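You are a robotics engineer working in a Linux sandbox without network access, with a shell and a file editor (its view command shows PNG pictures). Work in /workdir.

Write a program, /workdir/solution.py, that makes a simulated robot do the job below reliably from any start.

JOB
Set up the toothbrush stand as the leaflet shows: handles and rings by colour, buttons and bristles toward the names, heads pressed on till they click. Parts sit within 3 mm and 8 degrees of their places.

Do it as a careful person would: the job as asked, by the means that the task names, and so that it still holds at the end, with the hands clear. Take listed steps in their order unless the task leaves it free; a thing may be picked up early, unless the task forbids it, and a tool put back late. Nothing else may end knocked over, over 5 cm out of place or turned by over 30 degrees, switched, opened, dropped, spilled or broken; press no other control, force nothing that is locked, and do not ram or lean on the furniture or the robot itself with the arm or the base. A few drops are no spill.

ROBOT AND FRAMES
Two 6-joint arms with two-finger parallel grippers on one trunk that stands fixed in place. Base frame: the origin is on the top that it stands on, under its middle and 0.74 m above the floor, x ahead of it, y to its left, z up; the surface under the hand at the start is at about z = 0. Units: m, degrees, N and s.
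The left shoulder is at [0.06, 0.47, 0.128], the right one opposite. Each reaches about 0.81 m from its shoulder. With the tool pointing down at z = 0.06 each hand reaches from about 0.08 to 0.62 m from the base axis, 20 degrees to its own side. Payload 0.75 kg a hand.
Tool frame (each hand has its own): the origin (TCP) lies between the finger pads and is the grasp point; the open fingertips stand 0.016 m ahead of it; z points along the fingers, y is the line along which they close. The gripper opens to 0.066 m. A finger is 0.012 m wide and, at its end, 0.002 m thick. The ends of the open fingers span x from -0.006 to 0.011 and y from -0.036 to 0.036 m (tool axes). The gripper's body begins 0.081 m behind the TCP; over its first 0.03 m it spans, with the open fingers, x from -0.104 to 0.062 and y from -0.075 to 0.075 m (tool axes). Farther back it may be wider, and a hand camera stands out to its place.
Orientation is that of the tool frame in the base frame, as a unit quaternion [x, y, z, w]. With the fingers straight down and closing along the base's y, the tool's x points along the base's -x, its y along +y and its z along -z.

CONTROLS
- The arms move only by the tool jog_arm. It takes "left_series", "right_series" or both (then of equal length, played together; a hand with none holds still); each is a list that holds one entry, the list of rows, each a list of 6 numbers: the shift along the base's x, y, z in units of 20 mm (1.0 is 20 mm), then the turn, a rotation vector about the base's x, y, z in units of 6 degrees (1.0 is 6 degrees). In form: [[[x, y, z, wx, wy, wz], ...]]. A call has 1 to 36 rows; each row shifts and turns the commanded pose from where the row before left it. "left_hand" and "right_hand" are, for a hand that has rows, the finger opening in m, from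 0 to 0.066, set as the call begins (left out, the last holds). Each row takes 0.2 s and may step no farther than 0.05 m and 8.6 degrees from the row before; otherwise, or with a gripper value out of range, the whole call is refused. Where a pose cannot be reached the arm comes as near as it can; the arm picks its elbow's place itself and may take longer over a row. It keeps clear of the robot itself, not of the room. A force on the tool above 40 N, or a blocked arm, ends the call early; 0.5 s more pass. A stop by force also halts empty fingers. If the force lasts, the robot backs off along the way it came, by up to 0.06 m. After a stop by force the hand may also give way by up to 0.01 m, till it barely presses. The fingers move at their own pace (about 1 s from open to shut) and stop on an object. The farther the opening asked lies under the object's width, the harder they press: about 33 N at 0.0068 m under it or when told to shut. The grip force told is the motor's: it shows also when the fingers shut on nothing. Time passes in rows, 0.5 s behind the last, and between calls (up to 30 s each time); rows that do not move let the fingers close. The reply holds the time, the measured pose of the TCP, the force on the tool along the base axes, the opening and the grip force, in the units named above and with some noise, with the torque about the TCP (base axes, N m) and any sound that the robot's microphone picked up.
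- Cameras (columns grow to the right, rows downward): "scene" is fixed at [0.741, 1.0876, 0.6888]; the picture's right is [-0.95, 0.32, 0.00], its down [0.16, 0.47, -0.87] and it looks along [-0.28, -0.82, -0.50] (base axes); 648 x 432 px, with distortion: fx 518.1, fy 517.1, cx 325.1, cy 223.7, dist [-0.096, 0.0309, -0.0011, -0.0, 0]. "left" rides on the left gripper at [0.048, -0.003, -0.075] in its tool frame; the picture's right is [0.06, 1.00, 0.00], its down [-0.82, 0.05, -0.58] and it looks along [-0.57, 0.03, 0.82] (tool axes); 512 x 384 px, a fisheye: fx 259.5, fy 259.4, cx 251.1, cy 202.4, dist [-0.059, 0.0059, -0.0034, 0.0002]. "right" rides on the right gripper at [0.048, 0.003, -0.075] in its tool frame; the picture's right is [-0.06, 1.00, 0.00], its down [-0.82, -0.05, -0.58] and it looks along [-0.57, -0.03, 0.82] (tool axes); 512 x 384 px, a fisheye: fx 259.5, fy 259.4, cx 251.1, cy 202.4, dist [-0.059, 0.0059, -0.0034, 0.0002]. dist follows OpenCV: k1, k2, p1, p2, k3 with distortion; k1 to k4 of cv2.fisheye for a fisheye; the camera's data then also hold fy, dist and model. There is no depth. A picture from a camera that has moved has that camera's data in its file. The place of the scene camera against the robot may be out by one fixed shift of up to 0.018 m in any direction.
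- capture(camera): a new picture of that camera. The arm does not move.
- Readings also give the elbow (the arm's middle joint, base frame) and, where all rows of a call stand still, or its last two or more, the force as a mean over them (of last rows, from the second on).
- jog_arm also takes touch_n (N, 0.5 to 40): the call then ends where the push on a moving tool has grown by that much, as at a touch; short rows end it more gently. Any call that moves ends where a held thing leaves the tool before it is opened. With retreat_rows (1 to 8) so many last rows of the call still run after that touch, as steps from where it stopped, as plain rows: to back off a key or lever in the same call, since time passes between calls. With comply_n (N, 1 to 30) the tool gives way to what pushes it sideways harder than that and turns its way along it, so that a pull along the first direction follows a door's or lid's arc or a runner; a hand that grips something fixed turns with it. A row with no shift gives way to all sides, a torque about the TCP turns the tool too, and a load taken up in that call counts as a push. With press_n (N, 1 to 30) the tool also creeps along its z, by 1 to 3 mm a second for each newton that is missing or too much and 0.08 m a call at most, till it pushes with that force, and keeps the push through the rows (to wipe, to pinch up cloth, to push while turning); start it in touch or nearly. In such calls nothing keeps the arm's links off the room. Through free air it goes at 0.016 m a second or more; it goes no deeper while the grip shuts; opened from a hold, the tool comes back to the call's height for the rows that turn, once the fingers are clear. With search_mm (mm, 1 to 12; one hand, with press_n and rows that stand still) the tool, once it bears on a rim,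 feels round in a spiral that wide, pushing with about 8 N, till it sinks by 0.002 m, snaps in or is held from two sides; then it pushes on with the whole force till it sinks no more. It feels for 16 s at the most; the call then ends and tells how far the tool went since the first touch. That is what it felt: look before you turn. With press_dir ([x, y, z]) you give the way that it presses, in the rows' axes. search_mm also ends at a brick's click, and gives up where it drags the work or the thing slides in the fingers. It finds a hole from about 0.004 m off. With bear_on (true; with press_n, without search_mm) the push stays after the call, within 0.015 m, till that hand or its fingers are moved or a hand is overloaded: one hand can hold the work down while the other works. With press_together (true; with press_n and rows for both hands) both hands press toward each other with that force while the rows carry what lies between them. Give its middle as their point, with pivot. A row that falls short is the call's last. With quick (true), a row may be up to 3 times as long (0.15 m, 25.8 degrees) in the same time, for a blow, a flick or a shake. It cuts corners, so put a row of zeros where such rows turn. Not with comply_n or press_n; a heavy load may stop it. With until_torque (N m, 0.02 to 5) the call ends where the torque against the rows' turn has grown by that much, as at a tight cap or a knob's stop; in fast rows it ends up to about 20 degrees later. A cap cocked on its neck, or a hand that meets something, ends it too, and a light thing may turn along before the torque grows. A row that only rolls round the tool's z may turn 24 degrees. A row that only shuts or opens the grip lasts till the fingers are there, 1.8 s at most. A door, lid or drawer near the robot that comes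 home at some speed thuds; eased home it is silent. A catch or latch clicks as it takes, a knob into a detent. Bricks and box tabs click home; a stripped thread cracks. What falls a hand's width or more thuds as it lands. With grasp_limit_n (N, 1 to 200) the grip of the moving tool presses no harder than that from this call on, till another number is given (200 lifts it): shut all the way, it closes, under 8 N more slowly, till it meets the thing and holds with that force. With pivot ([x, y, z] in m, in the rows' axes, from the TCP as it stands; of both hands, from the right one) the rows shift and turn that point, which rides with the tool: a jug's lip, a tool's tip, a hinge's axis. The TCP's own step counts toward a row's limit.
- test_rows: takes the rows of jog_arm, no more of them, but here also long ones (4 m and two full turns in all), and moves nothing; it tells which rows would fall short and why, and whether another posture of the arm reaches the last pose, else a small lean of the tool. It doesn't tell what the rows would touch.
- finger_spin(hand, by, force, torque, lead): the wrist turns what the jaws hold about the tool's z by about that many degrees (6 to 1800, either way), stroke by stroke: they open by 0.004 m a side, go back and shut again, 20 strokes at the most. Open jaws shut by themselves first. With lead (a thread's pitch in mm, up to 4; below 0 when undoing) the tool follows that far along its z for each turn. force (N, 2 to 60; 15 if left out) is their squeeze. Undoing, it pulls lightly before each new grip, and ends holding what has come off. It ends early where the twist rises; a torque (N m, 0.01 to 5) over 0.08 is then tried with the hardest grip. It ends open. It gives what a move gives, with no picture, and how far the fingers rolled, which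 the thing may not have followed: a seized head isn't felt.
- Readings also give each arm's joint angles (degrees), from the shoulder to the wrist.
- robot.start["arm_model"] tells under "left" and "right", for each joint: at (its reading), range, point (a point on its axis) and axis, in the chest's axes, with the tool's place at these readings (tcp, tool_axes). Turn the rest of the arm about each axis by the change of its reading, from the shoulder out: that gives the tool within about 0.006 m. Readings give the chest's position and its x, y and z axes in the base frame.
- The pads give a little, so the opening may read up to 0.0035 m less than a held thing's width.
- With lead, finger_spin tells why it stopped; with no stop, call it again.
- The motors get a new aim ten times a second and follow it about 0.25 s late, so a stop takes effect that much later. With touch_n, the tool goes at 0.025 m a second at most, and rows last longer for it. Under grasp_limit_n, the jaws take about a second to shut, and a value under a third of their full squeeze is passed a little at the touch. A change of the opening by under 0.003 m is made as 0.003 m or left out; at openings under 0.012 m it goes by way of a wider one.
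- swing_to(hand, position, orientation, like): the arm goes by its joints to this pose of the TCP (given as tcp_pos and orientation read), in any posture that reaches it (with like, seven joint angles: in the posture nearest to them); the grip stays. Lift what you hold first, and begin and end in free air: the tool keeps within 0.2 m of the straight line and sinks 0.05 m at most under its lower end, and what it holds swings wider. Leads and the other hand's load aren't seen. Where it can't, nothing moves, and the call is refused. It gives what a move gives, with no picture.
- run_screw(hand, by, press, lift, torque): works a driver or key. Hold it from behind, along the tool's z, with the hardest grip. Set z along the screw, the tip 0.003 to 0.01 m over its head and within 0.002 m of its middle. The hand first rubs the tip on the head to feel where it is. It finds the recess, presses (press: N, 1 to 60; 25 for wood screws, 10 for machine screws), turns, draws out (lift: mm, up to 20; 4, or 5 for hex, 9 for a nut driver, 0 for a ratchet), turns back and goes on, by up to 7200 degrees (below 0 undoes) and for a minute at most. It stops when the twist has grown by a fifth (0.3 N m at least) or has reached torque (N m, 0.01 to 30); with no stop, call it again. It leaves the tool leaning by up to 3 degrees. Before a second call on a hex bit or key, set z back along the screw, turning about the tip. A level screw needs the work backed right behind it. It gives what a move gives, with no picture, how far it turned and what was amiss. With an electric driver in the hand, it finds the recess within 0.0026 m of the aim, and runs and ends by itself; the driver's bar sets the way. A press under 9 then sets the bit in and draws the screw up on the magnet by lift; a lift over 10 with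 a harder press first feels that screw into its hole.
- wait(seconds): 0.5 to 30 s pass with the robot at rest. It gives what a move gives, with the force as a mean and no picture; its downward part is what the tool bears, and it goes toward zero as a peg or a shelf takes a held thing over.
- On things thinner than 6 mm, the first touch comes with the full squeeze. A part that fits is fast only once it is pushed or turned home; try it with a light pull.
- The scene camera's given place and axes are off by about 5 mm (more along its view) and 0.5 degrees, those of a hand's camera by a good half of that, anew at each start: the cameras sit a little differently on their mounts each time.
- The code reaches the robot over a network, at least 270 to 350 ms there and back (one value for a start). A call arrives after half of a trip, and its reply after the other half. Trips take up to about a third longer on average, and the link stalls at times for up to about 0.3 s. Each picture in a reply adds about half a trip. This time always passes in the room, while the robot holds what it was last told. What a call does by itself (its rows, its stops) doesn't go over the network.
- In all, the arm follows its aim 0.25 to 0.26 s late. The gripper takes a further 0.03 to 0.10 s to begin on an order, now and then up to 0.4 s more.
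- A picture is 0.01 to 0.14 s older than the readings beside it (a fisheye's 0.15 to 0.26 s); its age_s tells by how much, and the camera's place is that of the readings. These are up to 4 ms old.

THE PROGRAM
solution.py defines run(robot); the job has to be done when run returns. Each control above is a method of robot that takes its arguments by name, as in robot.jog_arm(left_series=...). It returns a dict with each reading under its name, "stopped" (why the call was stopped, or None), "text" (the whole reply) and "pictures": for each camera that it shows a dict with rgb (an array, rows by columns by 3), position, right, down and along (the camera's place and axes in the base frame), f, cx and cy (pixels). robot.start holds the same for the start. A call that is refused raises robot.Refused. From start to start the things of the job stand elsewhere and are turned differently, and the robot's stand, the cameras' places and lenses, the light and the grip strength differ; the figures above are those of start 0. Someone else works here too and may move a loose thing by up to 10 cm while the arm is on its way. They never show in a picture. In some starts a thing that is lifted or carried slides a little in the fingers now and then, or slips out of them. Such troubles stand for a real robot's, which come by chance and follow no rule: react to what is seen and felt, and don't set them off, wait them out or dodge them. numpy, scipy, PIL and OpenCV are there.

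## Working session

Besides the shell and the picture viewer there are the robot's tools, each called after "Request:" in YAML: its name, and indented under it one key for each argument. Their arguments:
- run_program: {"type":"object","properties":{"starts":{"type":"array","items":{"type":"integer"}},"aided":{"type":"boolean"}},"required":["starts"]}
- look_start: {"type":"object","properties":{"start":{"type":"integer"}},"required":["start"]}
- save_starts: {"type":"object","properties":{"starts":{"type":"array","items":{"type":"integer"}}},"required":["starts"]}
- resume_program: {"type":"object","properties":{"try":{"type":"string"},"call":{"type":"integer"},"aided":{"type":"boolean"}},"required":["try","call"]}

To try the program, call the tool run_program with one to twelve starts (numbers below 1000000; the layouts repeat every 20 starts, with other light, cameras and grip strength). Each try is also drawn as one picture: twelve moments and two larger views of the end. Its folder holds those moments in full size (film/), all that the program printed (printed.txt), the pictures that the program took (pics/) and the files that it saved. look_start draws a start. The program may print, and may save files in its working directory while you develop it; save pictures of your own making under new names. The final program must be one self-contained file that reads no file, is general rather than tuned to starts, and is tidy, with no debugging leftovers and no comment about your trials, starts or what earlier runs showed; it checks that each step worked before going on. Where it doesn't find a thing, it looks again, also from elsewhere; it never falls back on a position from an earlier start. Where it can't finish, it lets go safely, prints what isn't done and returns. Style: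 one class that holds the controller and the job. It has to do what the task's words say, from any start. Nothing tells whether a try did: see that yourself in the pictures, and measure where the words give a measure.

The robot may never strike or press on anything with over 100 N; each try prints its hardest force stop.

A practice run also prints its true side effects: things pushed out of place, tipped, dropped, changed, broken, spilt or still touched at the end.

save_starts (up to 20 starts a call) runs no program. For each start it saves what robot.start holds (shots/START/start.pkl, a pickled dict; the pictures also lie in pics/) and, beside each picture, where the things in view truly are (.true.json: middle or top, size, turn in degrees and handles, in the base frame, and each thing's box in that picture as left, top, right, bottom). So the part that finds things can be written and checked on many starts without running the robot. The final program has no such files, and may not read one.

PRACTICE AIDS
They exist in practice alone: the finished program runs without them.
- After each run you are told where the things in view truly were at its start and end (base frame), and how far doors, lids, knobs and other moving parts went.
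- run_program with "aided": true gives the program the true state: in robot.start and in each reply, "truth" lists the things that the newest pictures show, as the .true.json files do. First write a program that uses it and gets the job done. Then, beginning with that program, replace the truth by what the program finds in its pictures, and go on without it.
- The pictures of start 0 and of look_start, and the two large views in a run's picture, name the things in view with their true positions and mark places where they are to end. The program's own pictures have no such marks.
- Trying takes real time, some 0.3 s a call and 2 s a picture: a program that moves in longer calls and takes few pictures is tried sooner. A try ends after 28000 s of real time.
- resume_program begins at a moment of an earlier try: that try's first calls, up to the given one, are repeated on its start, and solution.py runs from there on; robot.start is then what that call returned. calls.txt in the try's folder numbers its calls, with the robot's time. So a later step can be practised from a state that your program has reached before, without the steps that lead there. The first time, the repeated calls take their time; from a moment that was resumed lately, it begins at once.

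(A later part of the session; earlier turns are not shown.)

```bash
cd /workdir && cat src/40_finding.py
```

```text
    # ------------------------------------------------------------ finding things by their colour

    def sort_colours(self, view):
        """Finds the hue and the lightness of each pixel, with the table as the standard."""
        camera = self.arms.get(view.name, self.scene)
        log = np.log(view.image + 6)
        hue, light = log[..., [0, 2]] - log[..., 1:2], log.mean(2)
        uv = project(view, self.table_points(0.012) * [1, 1, 0])
        uv = uv[sample(self.open_mask(view, Record(kind='table', hue='white', lost=True)), uv) > 0.9]
        uv = uv[sample(light, uv) > 3.7]
        hues, lights = sample(hue, uv), sample(light, uv)
        blue = usual = np.median(camera.blues or [TABLE_BLUE], 0)
        guess = usual if len(camera.blues) > 2 else bluest_area(hues)
        for reach in (0.07, 0.06):
            shown = np.linalg.norm(hues - guess, axis=1) < reach
            if shown.sum() > 60:
                blue = guess = np.median(hues[shown], 0)
                camera.light = np.median(lights[shown])
        if blue is not usual:
            camera.blues.append(blue)
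        view.hue = (hue - (blue + np.median(camera.blues or [blue], 0)) / 2).astype(np.float32)
        view.light = light - camera.light

    def open_mask(self, view, thing):
        """One for the pixels that may show this thing; a half where it has a confusing ground, zero where it cannot show."""
        reach = self.depth_of(view, thing)
        glare = (view.image.min(2) > 215) & (thing.hue != 'white')
        mask, ground = ((view.depth < reach) | glare).astype(np.uint8), view.blocked.copy()
        for other in self.things:
            if other is thing or other.lost:
                continue
            if other.kind in PART_BALLS:
                balls = self.balls_of(other) + [0, 0, 0, 0.003 * (other.hue == thing.hue)]
                if thing.kind not in PART_BALLS or self.in_front(view, other, thing):
                    self.draw_balls(mask, view, balls)
                elif other.hue == thing.hue:
                    self.draw_balls(ground, view, balls)
            elif other.kind == 'leaflet' or other.hue == thing.hue:
                corners = LEAFLET_BULK * [1.04, 1.08, 1.04] if other.kind == 'leaflet' else box_corners(
                    SLABS[other.kind] * [0.5, 0.5, 1] + 0.003)
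                depth = self.solid_depth(view, carry(other.T, corners))
                mask |= depth < reach
                ground |= depth < FAR
            elif other.kind == 'stand' and thing.kind == 'ring' and carry(inverse(other.T), view.T[:3, 3])[1] < -0.04:
                mask |= self.solid_depth(view, carry(other.T, box_corners([0.16, 0.003, 0.031]) - [0, 0.04, 0])) < reach
        return (1 - mask) * (1 - 0.5 * ground.astype(np.float32))

    def depth_of(self, view, thing):
        """How far from the camera something may be and still hide some of a thing."""
        if thing.lost or thing.kind not in PART_BALLS:
            return FAR
        return np.linalg.norm(self.balls_of(thing)[:, :3] - view.T[:3, 3], axis=1).max()

    def in_front(self, view, one, other):
        """Whether one thing may hide some of the other."""
        places = np.array([self.where(thing)[:3, 3] for thing in (one, other)]) - view.T[:3, 3]
        if np.linalg.norm((places[0] - places[1])[:2]) < 0.015:
            return other.lost or places[0, 2] > places[1, 2]
        return other.lost or np.linalg.norm(places[0, :2]) < np.linalg.norm(places[1, :2]) - 0.015 or bool(one.hand)

    def match(self, view, mask, thing, T, widen=1.0):
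        """For poses T: the share of the outline that the view shows, and the share where it looks like the thing."""
        inner, outer = probes(thing.kind, T, view, widen)
        within, without = project(view, inner), project(view, outer)
        exposed = self.exposed(thing, inner.reshape(-1, 3), view.T[:3, 3]).reshape(inner.shape[:-1])
        beside = sample(mask, without)
        shown = np.minimum(2 * sample(mask, within), 1) * exposed * (0.3 + 0.7 * beside)
        beside = np.maximum(2 * beside - 1, 0)
        if thing.kind == 'leaflet':
            # Seen edge on it tells nothing, and little against walls and floor, which are as pale as it is.
            ray = unit(outer - view.T[:3, 3])
            behind = view.T[:3, 3] - ray * view.T[2, 3] / np.minimum(ray[..., 2:], -1e-3)
            squarely = np.abs((ray * (T[:, None, :3, :3] @ LEAFLET_NORMAL)).sum(-1))
            shown = shown * np.clip(squarely / 0.4, 0, 1) ** 2 * (0.3 + 0.7 * self.on_table(behind))
        elif thing.hue == 'white':
            beside = beside * np.clip(1.3 - np.abs(sample(view.light, within) - sample(view.light, without)) / 0.2, 0, 1)
        like = likeness(view, thing.hue)
        alike = sample(like, within)
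        if thing.kind == 'ring':
            # So small a thing blurs into its ground: its colour need show only in part of it.
            contrast = np.linalg.norm(sample(view.hue, within) - sample(view.hue, without), axis=-1)
            alike = np.maximum(alike, np.minimum(contrast / 0.3, 1) * np.minimum(3 * alike.mean(1, keepdims=True), 1))
        return shown.mean(1), (shown * alike * (1 - beside * sample(like, without))).mean(1)

    def ground(self, points):
        """The height of what lies under these points."""
        height = np.zeros(points.shape[:-1])
        for slab in self.things:
            if slab.kind in SLABS and not slab.lost:
                local, size = carry(inverse(slab.T), points)[..., :2], SLABS[slab.kind]
                height[(np.abs(local) < size[:2] / 2).all(-1)] = size[2]
                for seat in SEATS[slab.kind]:
                    height[np.linalg.norm(local - seat[:2], axis=-1) < 0.008] = seat[2]
        return height

    def resting(self, kind, places):
        """The poses in which a thing rests, for rows of (x and y of its middle, yaw, tilt, roll)."""
        R = about(2, places[:, 2]) @ about(1, places[:, 3])
        T = pose(np.c_[places[:, :2], np.zeros(len(places))] - LENGTH.get(kind, 0) / 2 * R[..., 2], R)
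        if kind in PROFILES:
            radius, z = PROFILES[kind][PROFILES[kind][:, 0] > 0.003].T
            centres = carry(T, z[:, None] * UP)
            low = centres + radius[:, None] * R[:, None, :, 0] * (places[:, 3, None, None] > 0)
            T[:, 2, 3] += (self.ground(low) - low[..., 2]).max(1)
        return T @ upright((0, 0, 0), places[:, 4] * (kind == 'head'))

    def seeds(self, thing, views, masks, n):
        """Places where a thing might be, going by the pixels of its colour."""
        random, kind, T = self.random, thing.kind, thing.T
        tilt = np.round(tilt_of(T) / (np.pi / 2)) % 2 * np.pi / 2
        found = [np.r_[carry(T, LENGTH.get(kind, 0) / 2 * UP)[:2], np.arctan2(T[1, 2], T[0, 2]) if tilt else yaw_of(T), tilt, 0]]
        for view, mask in zip(views, masks):
            v, u = np.nonzero(likeness(view, thing.hue) * mask > 0.5)
            if not len(u):
                continue
            chosen = random.integers(len(u), size=4 * n)
            tilt = random.choice([0, 90 * DEG, 50 * DEG], 4 * n, p=[0.5, 0.4, 0.1]) * (kind in PROFILES)
            places = np.c_[np.zeros((4 * n, 2)), random.uniform(-np.pi, np.pi, 4 * n), tilt, np.zeros(4 * n)]
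            if kind in SLABS:
                spots = random.uniform([-0.5, -0.5, 1], [0.5, 0.5, 1], (4 * n, 3)) * SLABS[kind]
            elif kind == 'leaflet':
                spots = LEAFLET[0] + random.uniform(0, 1, (4 * n, 2)) @ (LEAFLET[[1, 3]] - LEAFLET[0])
            else:
                spots = random.uniform(0.1, 0.8, (4 * n, 1)) * LENGTH[kind] * UP
            spots = carry(self.resting(kind, places), spots[:, None])[:, 0]
            level = spots[:, 2] + (kind in PROFILES) * random.uniform(0, 0.012, 4 * n)
            places[:, :2] = (on_level(view, np.c_[u[chosen], v[chosen]], level) - spots)[:, :2]
            found.append(places[self.on_table(places)][:n])
        for slab in self.things if kind in PROFILES else ():
            if slab.kind in SEATS:
                seats = carry(slab.T, np.vstack([SEATS[slab.kind], SEATS[slab.kind] * [-1, 1, 1]]))
                found.append(np.c_[seats[:, :2], np.zeros((len(seats), 3))])
        return np.vstack(found)

    def on_table(self, points, margin=0.0):
        return ((points[..., :2] > self.table[0] + margin) & (points[..., :2] < self.table[1] - margin)).all(-1)

    def search(self, thing, views):
        """The resting pose in which a thing best matches these views, and how well."""
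        kind, random = thing.kind, self.random
        masks = [self.open_mask(view, thing) for view in views]
        small = kind in PROFILES
        twins = [carry(head.T, LENGTH[kind] / 2 * UP) for head in self.heads if kind == 'head' and not head.lost]
        places = self.seeds(thing, views, masks, (2000 if small else 6000) // len(views))
        step = np.array([0.008, 0.008, 0.4, 0.3] if small else [0.03, 0.03, 0.15, 0])
        for widen, kept in ((2.5, 80), (2, 60), (2, 40), (1.5, 25), (1, 15), (1, 8), (1, 4), (1, 1)):
            T = self.resting(kind, places)
            shown, alike = 0.3, 0.0
            for view, mask in zip(views, masks):
                weight = np.minimum(view.focal[0] / 500 / np.linalg.norm(T[:, :3, 3] - view.T[:3, 3], axis=1), 2) ** 2
                seen, matched = self.match(view, mask, thing, T, widen)
                shown, alike = shown + weight * seen, alike + weight * matched
            unusual = 0.04 * (places[:, 3] > 0) + 0.04 * ~np.isin(places[:, 3], (0, 90 * DEG))
            taken = sum(np.linalg.norm(places[:, :2] - twin[:2], axis=1) < 0.02 for twin in twins)
            score = alike / shown * self.on_table(places) - unusual - taken
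            order = np.argsort(-score)[:kept]
            best = T[order[0]], score[order[0]]
            changed = np.repeat(places[order], 500 // kept, 0)
            changed[:, :3] += step[:3] * random.normal(size=(len(changed), 3)) * random.lognormal(-0.5, 1, (len(changed), 1))
            changed[:, 2] += np.pi * (random.random(len(changed)) < 0.15)
            changed[:, 4] += random.choice([0, 0.3, 3], len(changed)) * random.normal(size=len(changed))
            leaning = (changed[:, 3] > 0) & (random.random(len(changed)) < 0.4)
            changed[leaning, 3] = np.clip(changed[leaning, 3] + step[3] * random.normal(size=leaning.sum()), 0, 90 * DEG)
            changed[changed[:, 3] < 25 * DEG * (kind in FACED), 3] = 0
            places, step = np.vstack([places[order], changed]), step * 0.72
        return best

    def find_table(self, views):
        """Sets the bounds of the table to the rectangle in which the views show its blue."""
        grid = np.stack(np.meshgrid(np.arange(-0.6, 1.0, 0.01), np.arange(-1, 1, 0.01), [0], indexing='ij'), -1)[:, :, 0]
        blue = np.zeros(grid.shape[:2])
        for view in views:
            blue += sample((likeness(view, 'table') - 0.3) * (1 - view.blocked), project(view, grid))
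        spans = [slice(None), slice(50, 150)]
        for axis in (0, 1, 0, 1):
            sums = np.r_[0, np.cumsum(blue[:, spans[1]].sum(1) if axis == 0 else blue[spans[0]].sum(0))]
            end = np.argmax(sums - np.minimum.accumulate(sums))
            spans[axis] = slice(end - np.argmin(sums[end::-1]), max(end, 1))
        corners = grid[spans[0], spans[1]][[0, -1], [0, -1], :2]
        self.table = np.array([np.minimum(corners[0], BASES[0]), np.maximum(corners[1], BASES[1])])

    def find(self, thing, views, lenience=0.0):
        """Searches the views for a thing and notes where it is; False if they do not show it.

        lenience goes for mere obstacles, of which a guess is better than nothing.
        """
        thing.lost = True
        T, score = self.search(thing, views)
        score += lenience * (thing in (self.leaflet, self.block, self.board))
        if score < FOUND[thing.kind] or (thing is self.stand and T[:3, 0] @ thing.T[:3, 0] < 0):
            return False
        tilt = tilt_of(T)
        level = [0.0004, 0.5 * DEG] if tilt < DEG else [0.001, 4 * DEG] if tilt > 89 * DEG else [0.003, 12 * DEG]
        if thing.kind not in PROFILES:
            level = [0.0002, 0.05 * DEG]
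        if thing.kind in ('block', 'board') and T[:3, 0] @ thing.T[:3, 0] < 0:
            T = T @ upright((0, 0, 0), np.pi)
        under = [slab for slab in (self.stand, self.board, self.block) if thing.kind in PROFILES and not slab.lost
                 and box_distance(T[:3, 3], slab.T, SLABS[slab.kind] * [0.5, 0.5, 1]) < 0.001]
        self.relocate(thing, T, [0.008, 0.008, level[0], level[1], level[1], 4 * DEG], under[0] if under else None)
        thing.fits = thing.facing = 0
        return True

    def observe(self, view, thing, support=0.6):
        """Measures a thing in a view and tells how that went."""
        prior, T = self.seeming_doubt(view, thing), self.where(thing)
        mask = self.open_mask(view, thing)
        root = np.linalg.cholesky(prior + np.diag([0.0005] * 3 + [0.003] * 3) ** 2)
        x = np.zeros((1, 6))
        for step, n, kept, widen in ((1.3, 300, 15, 2), (0.5, 150, 8, 1.5), (0.25, 100, 4, 1), (0.12, 60, 1, 1)):
            x = np.vstack([x, np.repeat(x, n // len(x), 0) + step * self.random.normal(size=(n // len(x) * len(x), 6))])
            shown, alike = self.match(view, mask, thing, nudged_many(T, x @ root.T), widen)
            if kept == 15 and shown.mean() < 0.2:
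                x, shown, alike = 0 * x, 0 * shown, 0 * alike
                break
            order = np.argsort(0.004 * np.square(x).sum(1) - alike / (shown + 0.1))[:kept]
            x, shown, alike = x[order], shown[order], alike[order]
        verdict = THERE if alike[0] > 0.3 * shown[0] else GONE if shown[0] > 0.5 else HIDDEN
        thing.report = (shown[0], alike[0] / max(shown[0], .01))  # DEV
        if thing.kind == 'leaflet' or (verdict != THERE and not thing.hand):
            return verdict
        fit = self.fit(view, thing, T, prior, root @ x[0] * (np.trace(prior[:3, :3]) > 0.0015 ** 2 and not thing.hand))
        good = fit and fit.support > support + 0.1 * (verdict != THERE) and fit.count > (50 if thing.kind in SLABS else 14)
        good = good and self.absorb(view, thing, fit, 40)
        thing.report += (fit.support, fit.count, getattr(fit, 'odds', -1)) if fit else ()  # DEV
        if thing.hand and not good:
            return GONE if fit and fit.support < 0.5 and len(fit.good) > 30 else THERE if fit else HIDDEN
        return FITTED if good else verdict

    def see_ring(self, view, ring):
        """Tells whether a ring is on its handle: it then covers the white collar with its colour."""
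        T = self.where(ring.holder)
        eye = carry(inverse(T), view.T[:3, 3]) - SHOULDER_Z * UP
        angles = np.arctan2(eye[1], eye[0]) + np.arange(-40, 41, 10) * DEG
        uv = project(view, carry(T, np.c_[0.00475 * np.cos(angles), 0.00475 * np.sin(angles), SHOULDER_Z + 0.003 + 0 * angles]))
        blocked = self.hidden_mask(view, ring, skip=self.riders(ring.holder))
        if ring.holder.verdict != FITTED or unit(eye)[2] > 0.94 or sample(1 - blocked.astype(np.float32), uv).min() < 0.9:
            return HIDDEN
        share = sample(likeness(view, ring.hue), uv).mean()
        ring.report = (share, unit(eye)[2])  # DEV
        return FITTED if share > 0.6 else GONE if share < 0.35 else HIDDEN

    def find_stand(self, views):
        """Takes the stand from the view that shows it best; the views that agree set their cameras by it."""
        stand = self.stand
        found = sorted((self.search(stand, [view]) + (view,) for view in views), key=lambda one: -one[1])
        if found[0][1] < FOUND['stand']:
            return []
        self.reset(stand, found[0][0], [0.05, 0.05, 0.0002, 0.05 * DEG, 0.05 * DEG, 6 * DEG])
        fit = self.fit(found[0][2], stand, stand.T, np.diag([0.005] * 3 + [2 * DEG] * 3) ** 2)
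        if not fit or fit.support < 0.6:
            stand.lost = True
            return []
        self.absorb(found[0][2], stand, fit)
        return [found[0][2]] + [view for _, _, view in found[1:] if self.observe(view, stand) == FITTED]

    def find_all(self, wanted, views, lenience):
        """Searches the views for these things; twice over, as each thing found explains some of what they show."""
        for view in views:
            self.aim_view(view)
            self.mask_robot(view)
        for thing in wanted * (len(wanted) > 1):
            self.find(thing, views)
        for thing in wanted:
            if self.find(thing, views, lenience):
                measured = 0
                for view in sorted(views, key=lambda view: np.linalg.norm(view.T[:3, 3] - thing.T[:3, 3]) / view.focal[0]):
                    measured += measured < 3 and self.observe(view, thing) == FITTED

    # ------------------------------------------------------------ which way buttons and bristles face

    def spin(self, thing, angle, spread):
        """Turns what is known of a thing about its own axis, and doubts the result by spread."""
        thing.T = thing.T @ upright((0, 0, 0), angle)
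        self.covariance[thing.slot, thing.slot][3:, 3:] += spread ** 2 * np.outer(thing.T[:3, 2], thing.T[:3, 2])

    def see_button(self, view, handle):
        """Looks for the button on the side of a handle that faces the camera."""
        T = self.where(handle)
        eye = carry(inverse(T), view.T[:3, 3]) - BUTTON_Z * UP
        fit = abs(unit(eye)[2]) < 0.88 and self.fit(view, handle, T, np.diag([0.0015] * 3 + [DEG] * 3) ** 2)
        if not fit or fit.support < 0.6:
            return False
        T = nudged(T, fit.nudge)
        aside = np.arange(-76, 77, 2) * DEG
        angles, z = np.arctan2(eye[0], -eye[1]) + aside, np.arange(-0.014, 0.0141, 0.0005)
        radial = np.c_[np.sin(angles), -np.cos(angles), 0 * angles]
        uv = project(view, carry(T, 0.0149 * radial + (BUTTON_Z + z)[:, None, None] * UP))
        hue, free = sample(view.hue, uv), sample(1 - self.hidden_mask(view, handle).astype(np.float32), uv)
        body = np.median(hue[:, 20:-20].reshape(-1, 2), 0)
        to_white = np.mean(HUES['white'], 0) - body
        if to_white @ to_white < 0.3 ** 2:
            return False
        pale = np.clip((hue - body) @ to_white / (to_white @ to_white), 0, 1)
        best = (0.35, None)
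        for middle in aside[np.abs(aside) < 47 * DEG]:
            for height in (-0.002, 0, 0.002):
                away = np.hypot(0.0149 * (aside - middle), z[:, None] - height)
                spot, round_it = away < 0.0045, (away > 0.008) & (away < 0.011) & (np.abs(aside) < 50 * DEG)
                contrast = pale[spot].mean() - 1.5 * pale[round_it].mean()
                if contrast > best[0] and free[away < 0.008].min() > 0.9:
                    best = (contrast, np.maximum(pale - 0.5 * pale[spot].max(), 0) * (away < 0.008))
        if best[1] is None:
            return False
        middle = (best[1] @ aside).sum() / best[1].sum()
        spread = (0.8 + 2.5 * (middle / (45 * DEG)) ** 2) * DEG + 25 * np.linalg.norm(eye) / view.focal[0]
        return self.take_facing(view, handle, wrap(np.arctan2(eye[0], -eye[1]) + middle), spread)

    def take_facing(self, view, thing, miss, spread):
        """Feeds the filter how far a view shows a thing turned about its axis.

        Views that agree add to its facing; only a close, square one brings that to its top of 3.
        """
        slope = self.where(thing)[:3, 2] @ self.seeming_slope(view, thing)[3:]
        if thing.facing and miss ** 2 < 9 * (slope @ self.covariance @ slope + spread ** 2):
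            thing.facing = min(thing.facing + 1, max(thing.facing, 2 + (spread < 2.5 * DEG)))
        elif thing.facing > 1 or (thing.facing and spread > 4.5 * DEG):
            thing.facing -= spread < 4.5 * DEG
            return False
        else:
            self.spin(thing, miss, 20 * DEG)
            miss, thing.facing = 0.0, 1
        self.correct(slope[None] / spread, np.array([miss / spread]))
        return True

    def face_head(self, views, head):
        """Finds roughly which way the bristles face, from the head's silhouettes."""
        angles = np.arange(0, 360, 10) * DEG
        T = np.repeat(self.where(head) @ upright((0, 0, 0), angles), 25, 0)
        T = shifted(T, np.tile([[x, y, 0] for x, y in 0.0008 * (np.array(list(np.ndindex(5, 5))) - 2)], (36, 1)))
        score = np.zeros(36)
        for view in views:
            shown, alike = self.match(view, self.open_mask(view, head), head, T)
            score += (alike / (shown + 0.2)).reshape(36, 25).max(1)
        score = ndimage.uniform_filter1d(score, 3, mode='wrap')
        best = score.argmax()
        margin = score[best] - score[np.abs(wrap(angles - angles[best])) > 45 * DEG].max()
        if margin > 0.04:
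            self.spin(head, angles[best], 12 * DEG)
        return margin

    def see_bristles(self, view, head):
        """Measures which way the bristles face, from the stripes that the top tufts make."""
        T, middle = self.where(head), np.array([0, -0.0072, 0.0775])
        eye = carry(inverse(T), view.T[:3, 3]) - middle
        if unit(eye)[2] < 0.65 or np.linalg.norm(eye) > 0.22:
            return False
        angles = np.arange(-30, 31) * DEG
        patch = np.stack(np.meshgrid(np.arange(-0.0055, 0.0056, 0.00025), np.arange(-0.003, 0.0031, 0.0005), 0), -1)
        points = middle + np.einsum('aij,yxj->ayxi', about(2, angles), patch[:, :, 0])
        uv = project(view, carry(T, points))
        free = sample(1 - self.hidden_mask(view, head).astype(np.float32), uv[30]).min(0) > 0.9
        if free.sum() < 24:
            return False
        slopes = np.diff(sample(view.light, uv), axis=2)[..., free[1:] & free[:-1]]
        stripes = np.square(slopes.mean(1)).sum(1)
        best = stripes.argmax()
        head.report = (stripes[best] / np.square(slopes[best]).mean(0).sum(), np.sqrt(stripes[best]))  # DEV
        if not 3 < best < len(angles) - 4 or stripes[best] < 0.6 * np.square(slopes[best]).mean(0).sum():
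            return False
        weights = np.maximum(stripes - 0.8 * stripes[best], 0)
        return self.take_facing(view, head, weights @ angles / weights.sum(), 2 * DEG)
```

```bash
cd /workdir && cat src/20_shapes.py src/25_colours.py
```

```text
# ---------------------------------------------------------------- the parts
# A part's frame has its origin in the middle of its foot and z along its axis.
# Buttons, bristles and the names on the stand face its -y.

COLOURS = ('teal', 'blue', 'pink', 'yellow')
HOLE_X = np.array([-0.125, -0.070, -0.015, 0.040, 0.112])
HOLE_RADIUS = np.array([0.0144, 0.0144, 0.0144, 0.0144, 0.0244])
HOLE_FLOOR = 0.010
SLABS = {'stand': np.array([0.32, 0.08, 0.03]), 'block': np.array([0.056, 0.25, 0.024]),
         'board': np.array([0.11, 0.25, 0.012])}
SHOULDER_Z = 0.118
SHAFT_TOP = 0.148
BUTTON_Z = 0.081
RING_HEIGHT = 0.008
HEAD_SEAT = 0.1285

# Profiles (radius, height) of the round parts, walked with the material on the left.
PROFILES = {kind: np.array(profile) / 1000 for kind, profile in {
    'handle': [[0, 0], [14, 0], [14, 97.7], [9.55, 117.8], [4.75, 117.8], [4.75, 125.8], [1.9, 125.8], [1.9, 146.8],
               [1.1, 148], [0, 148]],
    'ring': [[5.9, 0], [9, 0], [9, 8], [5.9, 8], [5.9, 0]],
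    'head': [[0, 0], [6.55, 0], [6.55, 6.3], [3.25, 41], [2.83, 56], [0, 56]],
    'cup': [[0, 0], [24, 0], [24, 28], [27, 73.4], [25.7, 75], [24, 73.8], [21.5, 4], [0, 4]]}.items()}
# The plate and the bristles of a head, as boxes with rounded edges: middle, half size, rounding.
BRUSH = [(np.array([0, 0, 68]) / 1000, np.array([5.45, 2.7, 12]) / 1000, 0.0016),
         (np.array([0, -6.5, 68]) / 1000, np.array([4.7, 5, 10.35]) / 1000, 0.0005)]

# Edges of a finger that stand out in the hand camera; y counts outward from half the opening.
FINGER_EDGES = np.array([[[7.0, 0, 15.5], [-0.3, 0, 15.5]], [[-2.3, 0.2, 13.5], [-25.1, 6.6, -48.6]],
                         [[9.0, 3.6, 11.9], [16.4, 19.9, -25.5]]]) / 1000
FINGER_HULLS = [np.array(hull) / 1000 for hull in (
    [[8.3, 0, 15.5], [-1.6, 0, 15.5], [8.3, 2, 15.5], [-30, 7.5, -60], [19, 26, -39], [19, 6, -42], [-20, 35, -60]],
    [[19, 6, -42], [29, 7, -50], [29, 24, -50], [19, 30, -40], [29, 7, -60], [29, 40, -66], [-22, 8, -64],
     [-22, 8, -80], [29, 7, -80], [29, 45, -80]])]
PAD = np.array([0.0033, 0.0, 0.0155])


def stroke(a, b, step):
    """Points about a step apart along a straight edge, with its direction."""
    a, b = np.asarray(a, float), np.asarray(b, float)
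    n = int(np.clip(np.linalg.norm(b - a) / step, 2, 40))
    return a + (b - a) * ((np.arange(n) + 0.5) / n)[:, None], np.tile(unit(b - a), (n, 1))


def hoop(radius, z, step):
    """Points about a step apart round a circle on the z axis, with their radial directions."""
    n = int(np.clip(2 * np.pi * radius / step, 10, 48))
    a = (np.arange(n) + 0.5) * 2 * np.pi / n
    radial = np.c_[np.cos(a), np.sin(a), 0 * a]
    return radius * radial + z * UP, radial


def gather(pieces):
    """Joins (points, directions, outward directions, kind of edge) into one outline."""
    if not pieces:
        return np.zeros((0, 3)), np.zeros((0, 3)), np.zeros((0, 3)), np.zeros(0)
    return tuple(np.concatenate([np.broadcast_to(p[i], p[0].shape if i < 3 else len(p[0])) for p in pieces])
                 for i in range(4))


def inside_profile(profile, points):
    """Whether points lie within the round part with this profile."""
    r, z = np.hypot(points[..., 0], points[..., 1]), points[..., 2]
    inside = np.zeros(r.shape, bool)
    for (r0, z0), (r1, z1) in zip(profile[:-1], profile[1:]):
        if z0 != z1:
            inside ^= ((z0 > z) != (z1 > z)) & (r < r0 + (z - z0) * (r1 - r0) / (z1 - z0))
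    return inside


def round_outline(profile, eye, step, creases=()):
    """The outline of a round part seen from eye: kind 1 for its silhouette, 0 for a crease."""
    edge = np.diff(profile, axis=0)
    normals = unit(np.c_[edge[:, 1], -edge[:, 0]])
    distance, bearing = max(np.hypot(eye[0], eye[1]), 1e-6), np.arctan2(eye[1], eye[0])
    pieces = []
    for i, (nr, nz) in enumerate(normals):
        (r0, z0), (r1, z1) = profile[i], profile[i + 1]
        grazing = (nr * r0 - nz * (eye[2] - z0)) / (nr * distance) if nr > 0.5 else 2
        for side in (-1, 1) if abs(grazing) < 0.97 else ():
            radial = about(2, bearing + side * np.arccos(grazing))[:, 0]
            pieces.append(stroke(r0 * radial + z0 * UP, r1 * radial + z1 * UP, step) + (nr * radial + nz * UP, 1))
        if r0 == 0:
            continue
        points, radial = hoop(r0, z0, step)
        faces = [n[0] * radial + n[1] * UP for n in (normals[i - 1], normals[i])]
        seen = [(face * unit(eye - points)).sum(1) > 0 for face in faces]
        convex = edge[i - 1, 0] * edge[i, 1] - edge[i - 1, 1] * edge[i, 0] > 0
        for kind, keep in ((1, (seen[0] != seen[1]) & convex), (0, seen[0] & seen[1] & (i in creases))):
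            pieces.append((points[keep], np.cross(UP, radial[keep]), (faces[0] + faces[1])[keep], kind))
    return pieces


def box_outline(middle, half, rounding, eye, step):
    """The silhouette of a box with rounded edges."""
    core, pieces = half - rounding, []
    for i, j, k in ((0, 1, 2), (1, 2, 0), (2, 0, 1)):
        for sj, sk in ((-1, -1), (-1, 1), (1, -1), (1, 1)):
            along, out_j, out_k = np.eye(3)[[i, j, k]] * [[1], [sj], [sk]]
            centre = middle + core * (out_j + out_k)
            if ((eye - centre) @ out_j > 0) != ((eye - centre) @ out_k > 0):
                outward = unit(np.cross(along, eye - centre))
                outward *= np.sign(outward @ (out_j + out_k))
                centre = centre + rounding * outward
                pieces.append(stroke(centre - core * along, centre + core * along, step) + (outward, 1))
    return pieces


def inside_part(kind, points):
    inside = inside_profile(PROFILES[kind], points)
    for middle, half, rounding in BRUSH if kind == 'head' else ():
        inside |= np.linalg.norm(np.maximum(np.abs(points - middle) - half + rounding, 0), axis=-1) < rounding
    return inside


def slab_outline(kind, eye, step):
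    """The edges of a slab's top that show against the table, and the rims of the stand's holes."""
    size = SLABS[kind]
    corners = np.array([[-1, -1], [1, -1], [1, 1], [-1, 1]]) * size[:2] / 2
    pieces = []
    for a, b in zip(corners, np.roll(corners, -1, 0)):
        outward = np.r_[unit(a + b), 0]
        facing = outward @ (eye - np.r_[a, 0]) > 0
        z = 0 if facing and kind != 'stand' else size[2]
        pieces.append(stroke(np.r_[a, z], np.r_[b, z], step) + (outward, 0 if facing and kind == 'stand' else 1))
    for x, radius in zip(HOLE_X, HOLE_RADIUS) if kind == 'stand' else ():
        points, radial = hoop(radius, size[2], step)
        pieces.append((points + [x, 0, 0], np.cross(UP, radial), -radial, 2))
    return gather(pieces)


def finger_outline(opening):
    pieces = []
    for side in (-1, 1):
        for (a, b), step, outward in zip(FINGER_EDGES, (0.001, 0.0025, 0.002), (UP, (-1, -1, 0), (1, 1, 0))):
            ends = (np.array([a, b]) + [0, opening / 2, 0]) * [1, side, 1]
            pieces.append(stroke(ends[0], ends[1], step) + (np.array(outward) * [1, side, 1], 3))
    return gather(pieces)


def outline(kind, eye, step):
    if kind in SLABS:
        return slab_outline(kind, eye, step)
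    pieces = round_outline(PROFILES[kind], eye, step, {'handle': (4,), 'ring': (3,), 'cup': (3, 5)}.get(kind, ()))
    for box in BRUSH if kind == 'head' else ():
        pieces += box_outline(*box, eye, step)
    points, along, outward, kinds = gather(pieces)
    sight = unit(eye - points)[:, None] * np.r_[-np.geomspace(0.0008, 0.03, 10), np.geomspace(0.0008, 0.12, 30)][:, None]
    blocked = inside_part(kind, (points + 0.0002 * unit(outward))[:, None] + sight)
    clear = ~blocked[:, 10:].any(1) & ~(blocked[:, :10].any(1) & (kind == 'head'))
    return points[clear], along[clear], outward[clear], kinds[clear]


def find_edges(image, uv, normals, reach, polarity):
    """How far along each normal the best edge lies, and how strong it is."""
    t = np.arange(-reach - 1.5, reach + 1.51, 0.5)
    across = normals[:, None, None] * t[:, None, None]
    beside = normals[:, None, None, ::-1] * [-1, 1] * np.array([-1, 0, 1])[:, None]
    slope = 2 * ndimage.gaussian_filter1d(sample(image, uv[:, None, None] + across + beside).mean(2),
                                          1.3, axis=1, order=1, mode='nearest')
    strength = np.linalg.norm(slope, axis=2) * (slope.sum(2) * polarity[:, None] >= 0)
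    peak = np.zeros(strength.shape, bool)
    peak[:, 2:-2] = (strength[:, 2:-2] >= strength[:, 1:-3]) & (strength[:, 2:-2] > strength[:, 3:-1])
    i = np.argmax(np.sqrt(strength) * peak * np.exp(-0.5 * (t / reach) ** 2), 1).clip(1, len(t) - 2)
    k = np.arange(len(uv))
    a, b, c = strength[k, i - 1], strength[k, i], strength[k, i + 1]
    return t[i] + np.clip(0.25 * (a - c) / np.minimum(a - 2 * b + c, -1e-6), -0.5, 0.5), b * peak[k, i]


def lever(arm):
    """How a nudge about one point shows at another, arm away."""
    M = np.eye(6)
    M[:3, 3:] = np.cross(arm, np.eye(3))
    return M


# ---------------------------------------------------------------- bulk, for keeping clear

FINGER_BALLS = np.array([[0.4, 2, 13.5, 2], [6.2, 2, 13.5, 2], [-1, 3.5, 7, 3], [6.8, 3.5, 7, 3],
                         [-3, 6, -2, 4.5], [7, 6, -2, 4.5], [-5.5, 9.5, -14, 6.5], [7, 9.5, -14, 6.5],
                         [-9, 13.5, -28, 9], [8, 13.5, -28, 9], [-12, 18, -44, 12], [11, 18, -44, 12],
                         [-14, 22, -62, 16], [14, 22, -60, 16], [-10, 6, -14, 4], [11, 6, -14, 4],
                         [-15, 8, -28, 5], [13, 8, -28, 5], [-20, 10, -44, 6], [15, 10, -41, 6],
                         [23, 13, -54, 9], [23, 13, -69, 9], [22, 29, -57, 11]]) / 1000
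BODY_BALLS = np.array([[x, y, -97, 20] for x in (-10, 10) for y in (-57, -30, 0, 30, 57)] + [
    [46, 0, -88, 20], [-82, 0, -106, 29], [-46, 0, -120, 22], [0, 0, -135, 36], [0, 0, -168, 35],
    [0, 0, -200, 36]]) / 1000
LINK_RADIUS = 0.035
BASE_BALLS = np.array([[0, 0, -90, 75], [0, 0, -40, 62], [0, 0, 0, 55], [-130, 0, -100, 65]]) / 1000
PART_BALLS = {'handle': [[0, 0, z, 14] for z in range(14, 115, 16)] + [[0, 0, 128, 6], [0, 0, 138, 3], [0, 0, 147, 3]],
              'ring': [[4.5 * np.cos(a), 4.5 * np.sin(a), 4, 5] for a in np.arange(6) * np.pi / 3],
              'head': [[0, 0, 6, 6.5], [0, 0, 17, 6], [0, 0, 28, 5], [0, 0, 38, 4], [0, 0, 47, 4],
                       [0, -3, 61, 9], [0, -3, 72, 9]],
              'cup': [[x, y, z, 14] for z in (14, 38, 62) for x, y in ((13, 0), (-13, 0), (0, 13), (0, -13),
                                                                      (9, 9), (-9, 9), (9, -9), (-9, -9))]}
PART_BALLS = {kind: np.array(balls) / 1000 for kind, balls in PART_BALLS.items()}
PEG_BALLS = np.array([[0.028, y, z, 0.003] for y in (-0.09, -0.03, 0.03, 0.09) for z in (0.018, 0.025)])
LEAFLET = np.array([[-0.21, -0.0965, 0], [0.21, -0.0965, 0], [0.21, 0.045, 0.265], [-0.21, 0.045, 0.265]])
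LEAFLET_NORMAL = unit(np.cross(LEAFLET[1] - LEAFLET[0], LEAFLET[3] - LEAFLET[0]))
LEAFLET_BULK = np.vstack([LEAFLET, LEAFLET[:2] * [1, -1, 1]])
POST_BALLS = np.array([[0, 0, 0.02, 0.047], [0, 0, 0.06, 0.042]] + [
    [-0.13 * t, 0, 0.07 + 0.53 * t, 0.026] for t in np.linspace(0.05, 1, 20)] + [[-0.1, 0, 0.8, 0.15]])


def tool_balls(opening):
    """The balls of a gripper; with several openings, its fingers are at all of them."""
    finger = np.vstack([FINGER_BALLS + [0, one / 2, 0, 0] for one in np.atleast_1d(opening)])
    return np.vstack([finger, finger * [1, -1, 1, 1], BODY_BALLS])


def arm_balls(hand, q):
    """Centres of the balls along the upper arm, and of those along the forearm."""
    q = np.asarray(q, float)
    _, elbow, wrist, _ = chain(hand, q)
    axes = (about(2, q[..., 0]) @ about(1, q[..., 1]))[..., None, :, :]
    upper = np.array([[t, side] for t in np.linspace(1 / 3, 1, 5) for side in (-0.033, 0.033)])
    fore = np.array([[0, -0.03], [0, 0.03], [1, -0.02], [1, 0.02], [2, 0], [3, 0], [4, 0], [5, 0]]) / [6, 1]
    return (SHOULDER[hand] + upper[:, :1] * UPPER_ARM[2] * axes[..., 2] + upper[:, 1:] * axes[..., 1],
            elbow[..., None, :] + fore[:, :1] * (wrist - elbow)[..., None, :] + fore[:, 1:] * axes[..., 1])


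def base_distance(points):
    """How far points, given from the foot of an arm, are from its turntable, its column and the box behind them."""
    x, y, z = np.moveaxis(points, -1, 0)
    radius, box = np.hypot(x, y), np.hypot(np.maximum(np.abs(x + 0.098) - 0.098, 0), np.maximum(np.abs(y) - 0.052, 0))
    solids = (radius - 0.101, z - 0.074), (radius - 0.037, z - 0.146), (box, z - 0.081)
    return np.min([np.hypot(np.maximum(aside, 0), np.maximum(above, 0)) for aside, above in solids], 0)


def box_distance(points, T, half):
    d = np.abs(carry(inverse(T), points)) - half
    return np.linalg.norm(np.maximum(d, 0), axis=-1) + np.minimum(d.max(-1), 0)


def box_corners(half):
    return np.array([[x, y, z] for x in (-1, 1) for y in (-1, 1) for z in (0, 1)]) * half


def solid_distance(points, corners):
    """A close lower bound of the distance from the convex hull of these corners."""
    bevels = [v for v in np.ndindex(3, 3, 2) if v != (1, 1, 0)]
    normals = np.vstack([ConvexHull(corners).equations[:, :3], unit(np.array(bevels) - [1.0, 1, 0])])
    return (points @ normals.T - (corners @ normals.T).max(0)).max(-1)


def ball_distance(points, balls):
    """How far points are from the nearest ball; batch by batch, which spares memory."""
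    batches = np.array_split(points.reshape(-1, 3), points.size // 3000 + 1)
    nearest = [(cdist(batch, balls[:, :3]) - balls[:, 3]).min(1) for batch in batches]
    return np.concatenate(nearest).reshape(points.shape[:-1])


# ---------------------------------------------------------------- colours and rough matching

# Each colour is a stretch, from washed out to full, in (log red/green, log blue/green), counted from the table's.
TABLE_BLUE = np.array([-0.16, 0.15])
HUES = {'table': [[-0.05, 0.05], [0.04, -0.05]], 'white': [[0.16, -0.16], [0.24, -0.28]],
        'wood': [[0.33, -0.42], [0.41, -0.58]], 'green': [[-0.01, -0.26], [-0.2, -0.48]],
        'teal': [[-0.26, -0.13], [-1.2, -0.12]], 'blue': [[-0.04, 0.23], [-0.35, 0.65]],
        'pink': [[0.36, -0.01], [0.85, 0.09]], 'yellow': [[0.3, -0.78], [0.36, -1.9]]}
HUE_OF = {'stand': 'white', 'leaflet': 'white', 'head': 'white', 'block': 'wood', 'board': 'wood', 'cup': 'green'}


def hue_charts():
    """For each colour, how much each cell of the colour plane belongs to it."""
    plane = np.stack(np.meshgrid(*[np.arange(-200, 200) / 100] * 2), -1)
    charts = []
    for a, b in np.array(list(HUES.values())):
        along = np.clip((plane - a) @ (b - a) / np.square(b - a).sum(), 0, 1)
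        charts.append(-np.linalg.norm(plane - a - along[..., None] * (b - a), axis=-1) / 0.025)
    charts = np.exp(charts - np.max(charts, 0))
    return dict(zip(HUES, (charts / charts.sum(0)).astype(np.float32)))


HUE_CHARTS = hue_charts()


def likeness(view, colour):
    """How much each pixel of a view looks like a colour; white must not be much darker than the table."""
    like = cv2.remap(HUE_CHARTS[colour], np.clip(view.hue * 100 + 200, 0, 399), None, cv2.INTER_LINEAR)
    return like * np.clip((view.light + 0.8) / 0.3, 0, 1) if colour == 'white' else like


def bluest_area(hues):
    """The bluest hue that many of these samples share: the table's, whatever the camera's colour cast."""
    hues = hues[::len(hues) // 1000 + 1]
    crowd = (np.linalg.norm(hues[:, None] - hues, axis=-1) < 0.04).sum(1)
    common = hues[(crowd > 0.08 * len(hues) + 20) & (np.linalg.norm(hues - TABLE_BLUE, axis=1) < 0.35)]
    return max(common, key=TABLE_BLUE.dot, default=TABLE_BLUE)


def probe_rows(sides, *ends):
    """Rows of (height, radius, margin inward, margin outward, angle round the line of sight)."""
    rows = [(*station, angle) for station in sides for angle in (0, 180)]
    rows += [(*station, sign * angle) for station, sign in zip(ends, (-1, 1)) for angle in (35, 70, 110, 145)]
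    return np.array(rows) * [0.001, 0.001, 0.001, 0.001, DEG]


PROBES = {'handle': probe_rows([(z, 14, 4, 4) for z in (8, 32, 50, 70, 85, 97)] + [(114, 10.3, 3, 3)],
                               (0, 14, 5, 4), (117, 9.5, 3, 4)),
          'ring': probe_rows([(1, 9, 1.7, 2), (7, 9, 1.7, 2)], (0, 9, 1.7, 2), (8, 9, 1.7, 2)),
          'head': probe_rows([(4, 6.5, 3, 3), (14, 5.8, 3, 3), (25, 4.8, 2.5, 3), (36, 3.7, 2.2, 3)], (0, 6.5, 3, 4)),
          'cup': probe_rows([(8, 24, 7, 6), (28, 25, 7, 6), (48, 26, 7, 6), (68, 27, 7, 6)], (0, 23.5, 7, 6), (75, 27, 7, 6))}
BRUSH_CORNERS = np.array([[x * side, y, z] for x, y in ((4.8, 2.2), (4.2, -11)) for side in (-1, 1) for z in (58, 78)]) / 1000
FOUND = {'stand': 0.55, 'leaflet': 0.57, 'board': 0.5, 'block': 0.4, 'cup': 0.45, 'handle': 0.4, 'ring': 0.42, 'head': 0.6}
LENGTH = {'handle': SHAFT_TOP, 'ring': RING_HEIGHT, 'head': 0.08, 'cup': 0.075}
SEATS = {'stand': np.c_[HOLE_X, np.zeros(5), np.full(5, HOLE_FLOOR)],
         'block': np.array([[0, y, 0.006] for y in (-0.09, -0.03, 0.03, 0.09)]),
         'board': np.array([[0.028, y, 0.012] for y in (-0.09, -0.03, 0.03, 0.09)])}


def flat_probes(kind, eye, margin):
    """Pairs of points within and without the outline of a slab or the leaflet, seen from eyes in its frame."""
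    size = SLABS.get(kind)
    corners = LEAFLET if size is None else np.array([[-1, -1, 2], [1, -1, 2], [1, 1, 2], [-1, 1, 2]]) * size / 2
    inner, outer = [], []
    for a, b, c in zip(corners, np.roll(corners, -1, 0), np.roll(corners, -2, 0)):
        points, outward = stroke(a, b, 0.035)[0], unit(b - c)
        facing = ((eye - a) @ outward > 0) * (size is not None)
        inner.append(points - margin * outward)
        outer.append(points + margin * outward - facing[:, None, None] * a[2] * UP)
    for x, radius in zip(HOLE_X, HOLE_RADIUS) if kind == 'stand' else ():
        radial = np.array([[1, 0, 0], [-1, 0, 0], [0, 1, 0], [0, -1, 0]])
        inner.append([x, 0, size[2]] + (radius + 0.006) * radial)
        outer.append(np.tile([x, 0, size[2]] + (radius - 0.007) * radial, (len(eye), 1, 1)))
    return np.vstack(inner), np.concatenate(outer, 1)


def probes(kind, T, view, widen):
    """Pairs of points just within and just without the outline that a view would show at poses T."""
    eye = view.T[:3, 3]
    if kind not in PROBES:
        local = (inverse(T) @ np.r_[eye, 1])[:, :3]
        return [carry(T, points) for points in flat_probes(kind, local, (0.007 if kind in SLABS else 0.014) * widen)]
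    z, radius, inward, outward, angle = PROBES[kind].T[..., None]
    axis = T[:, None, :3, 2]
    centres = T[:, None, :3, 3] + z * axis
    ray = centres - eye
    side = unit(np.cross(axis + 1e-4, ray))
    out = np.cos(angle) * side + np.sin(angle) * unit(np.cross(ray, side))
    rim = centres + radius * unit(out - axis * (out * axis).sum(-1, keepdims=True))
    pixel = np.linalg.norm(ray, axis=-1, keepdims=True) / view.focal[0]
    inner, outer = rim - inward * out, rim + (widen * outward + pixel) * out
    if kind == 'head':
        corners, angle = carry(T, BRUSH_CORNERS), np.arange(-45, 226, 27)[:, None] * DEG
        out = np.cos(angle) * side[:, :1] + np.sin(angle) * unit(np.cross(ray, side))[:, :1]
        rim = np.take_along_axis(corners, (out @ corners.swapaxes(1, 2)).argmax(2)[..., None], 1)
        inner = np.concatenate([inner, 0.8 * rim + 0.2 * corners.mean(1, keepdims=True)], 1)
        outer = np.concatenate([outer, rim + (widen * 0.002 + pixel[:, :1]) * out], 1)
    return inner, outer


def nudged_many(T, d):
    return pose(T[:3, 3] + d[:, :3], Rotation.from_rotvec(d[:, 3:]).as_matrix() @ T[:3, :3])
```

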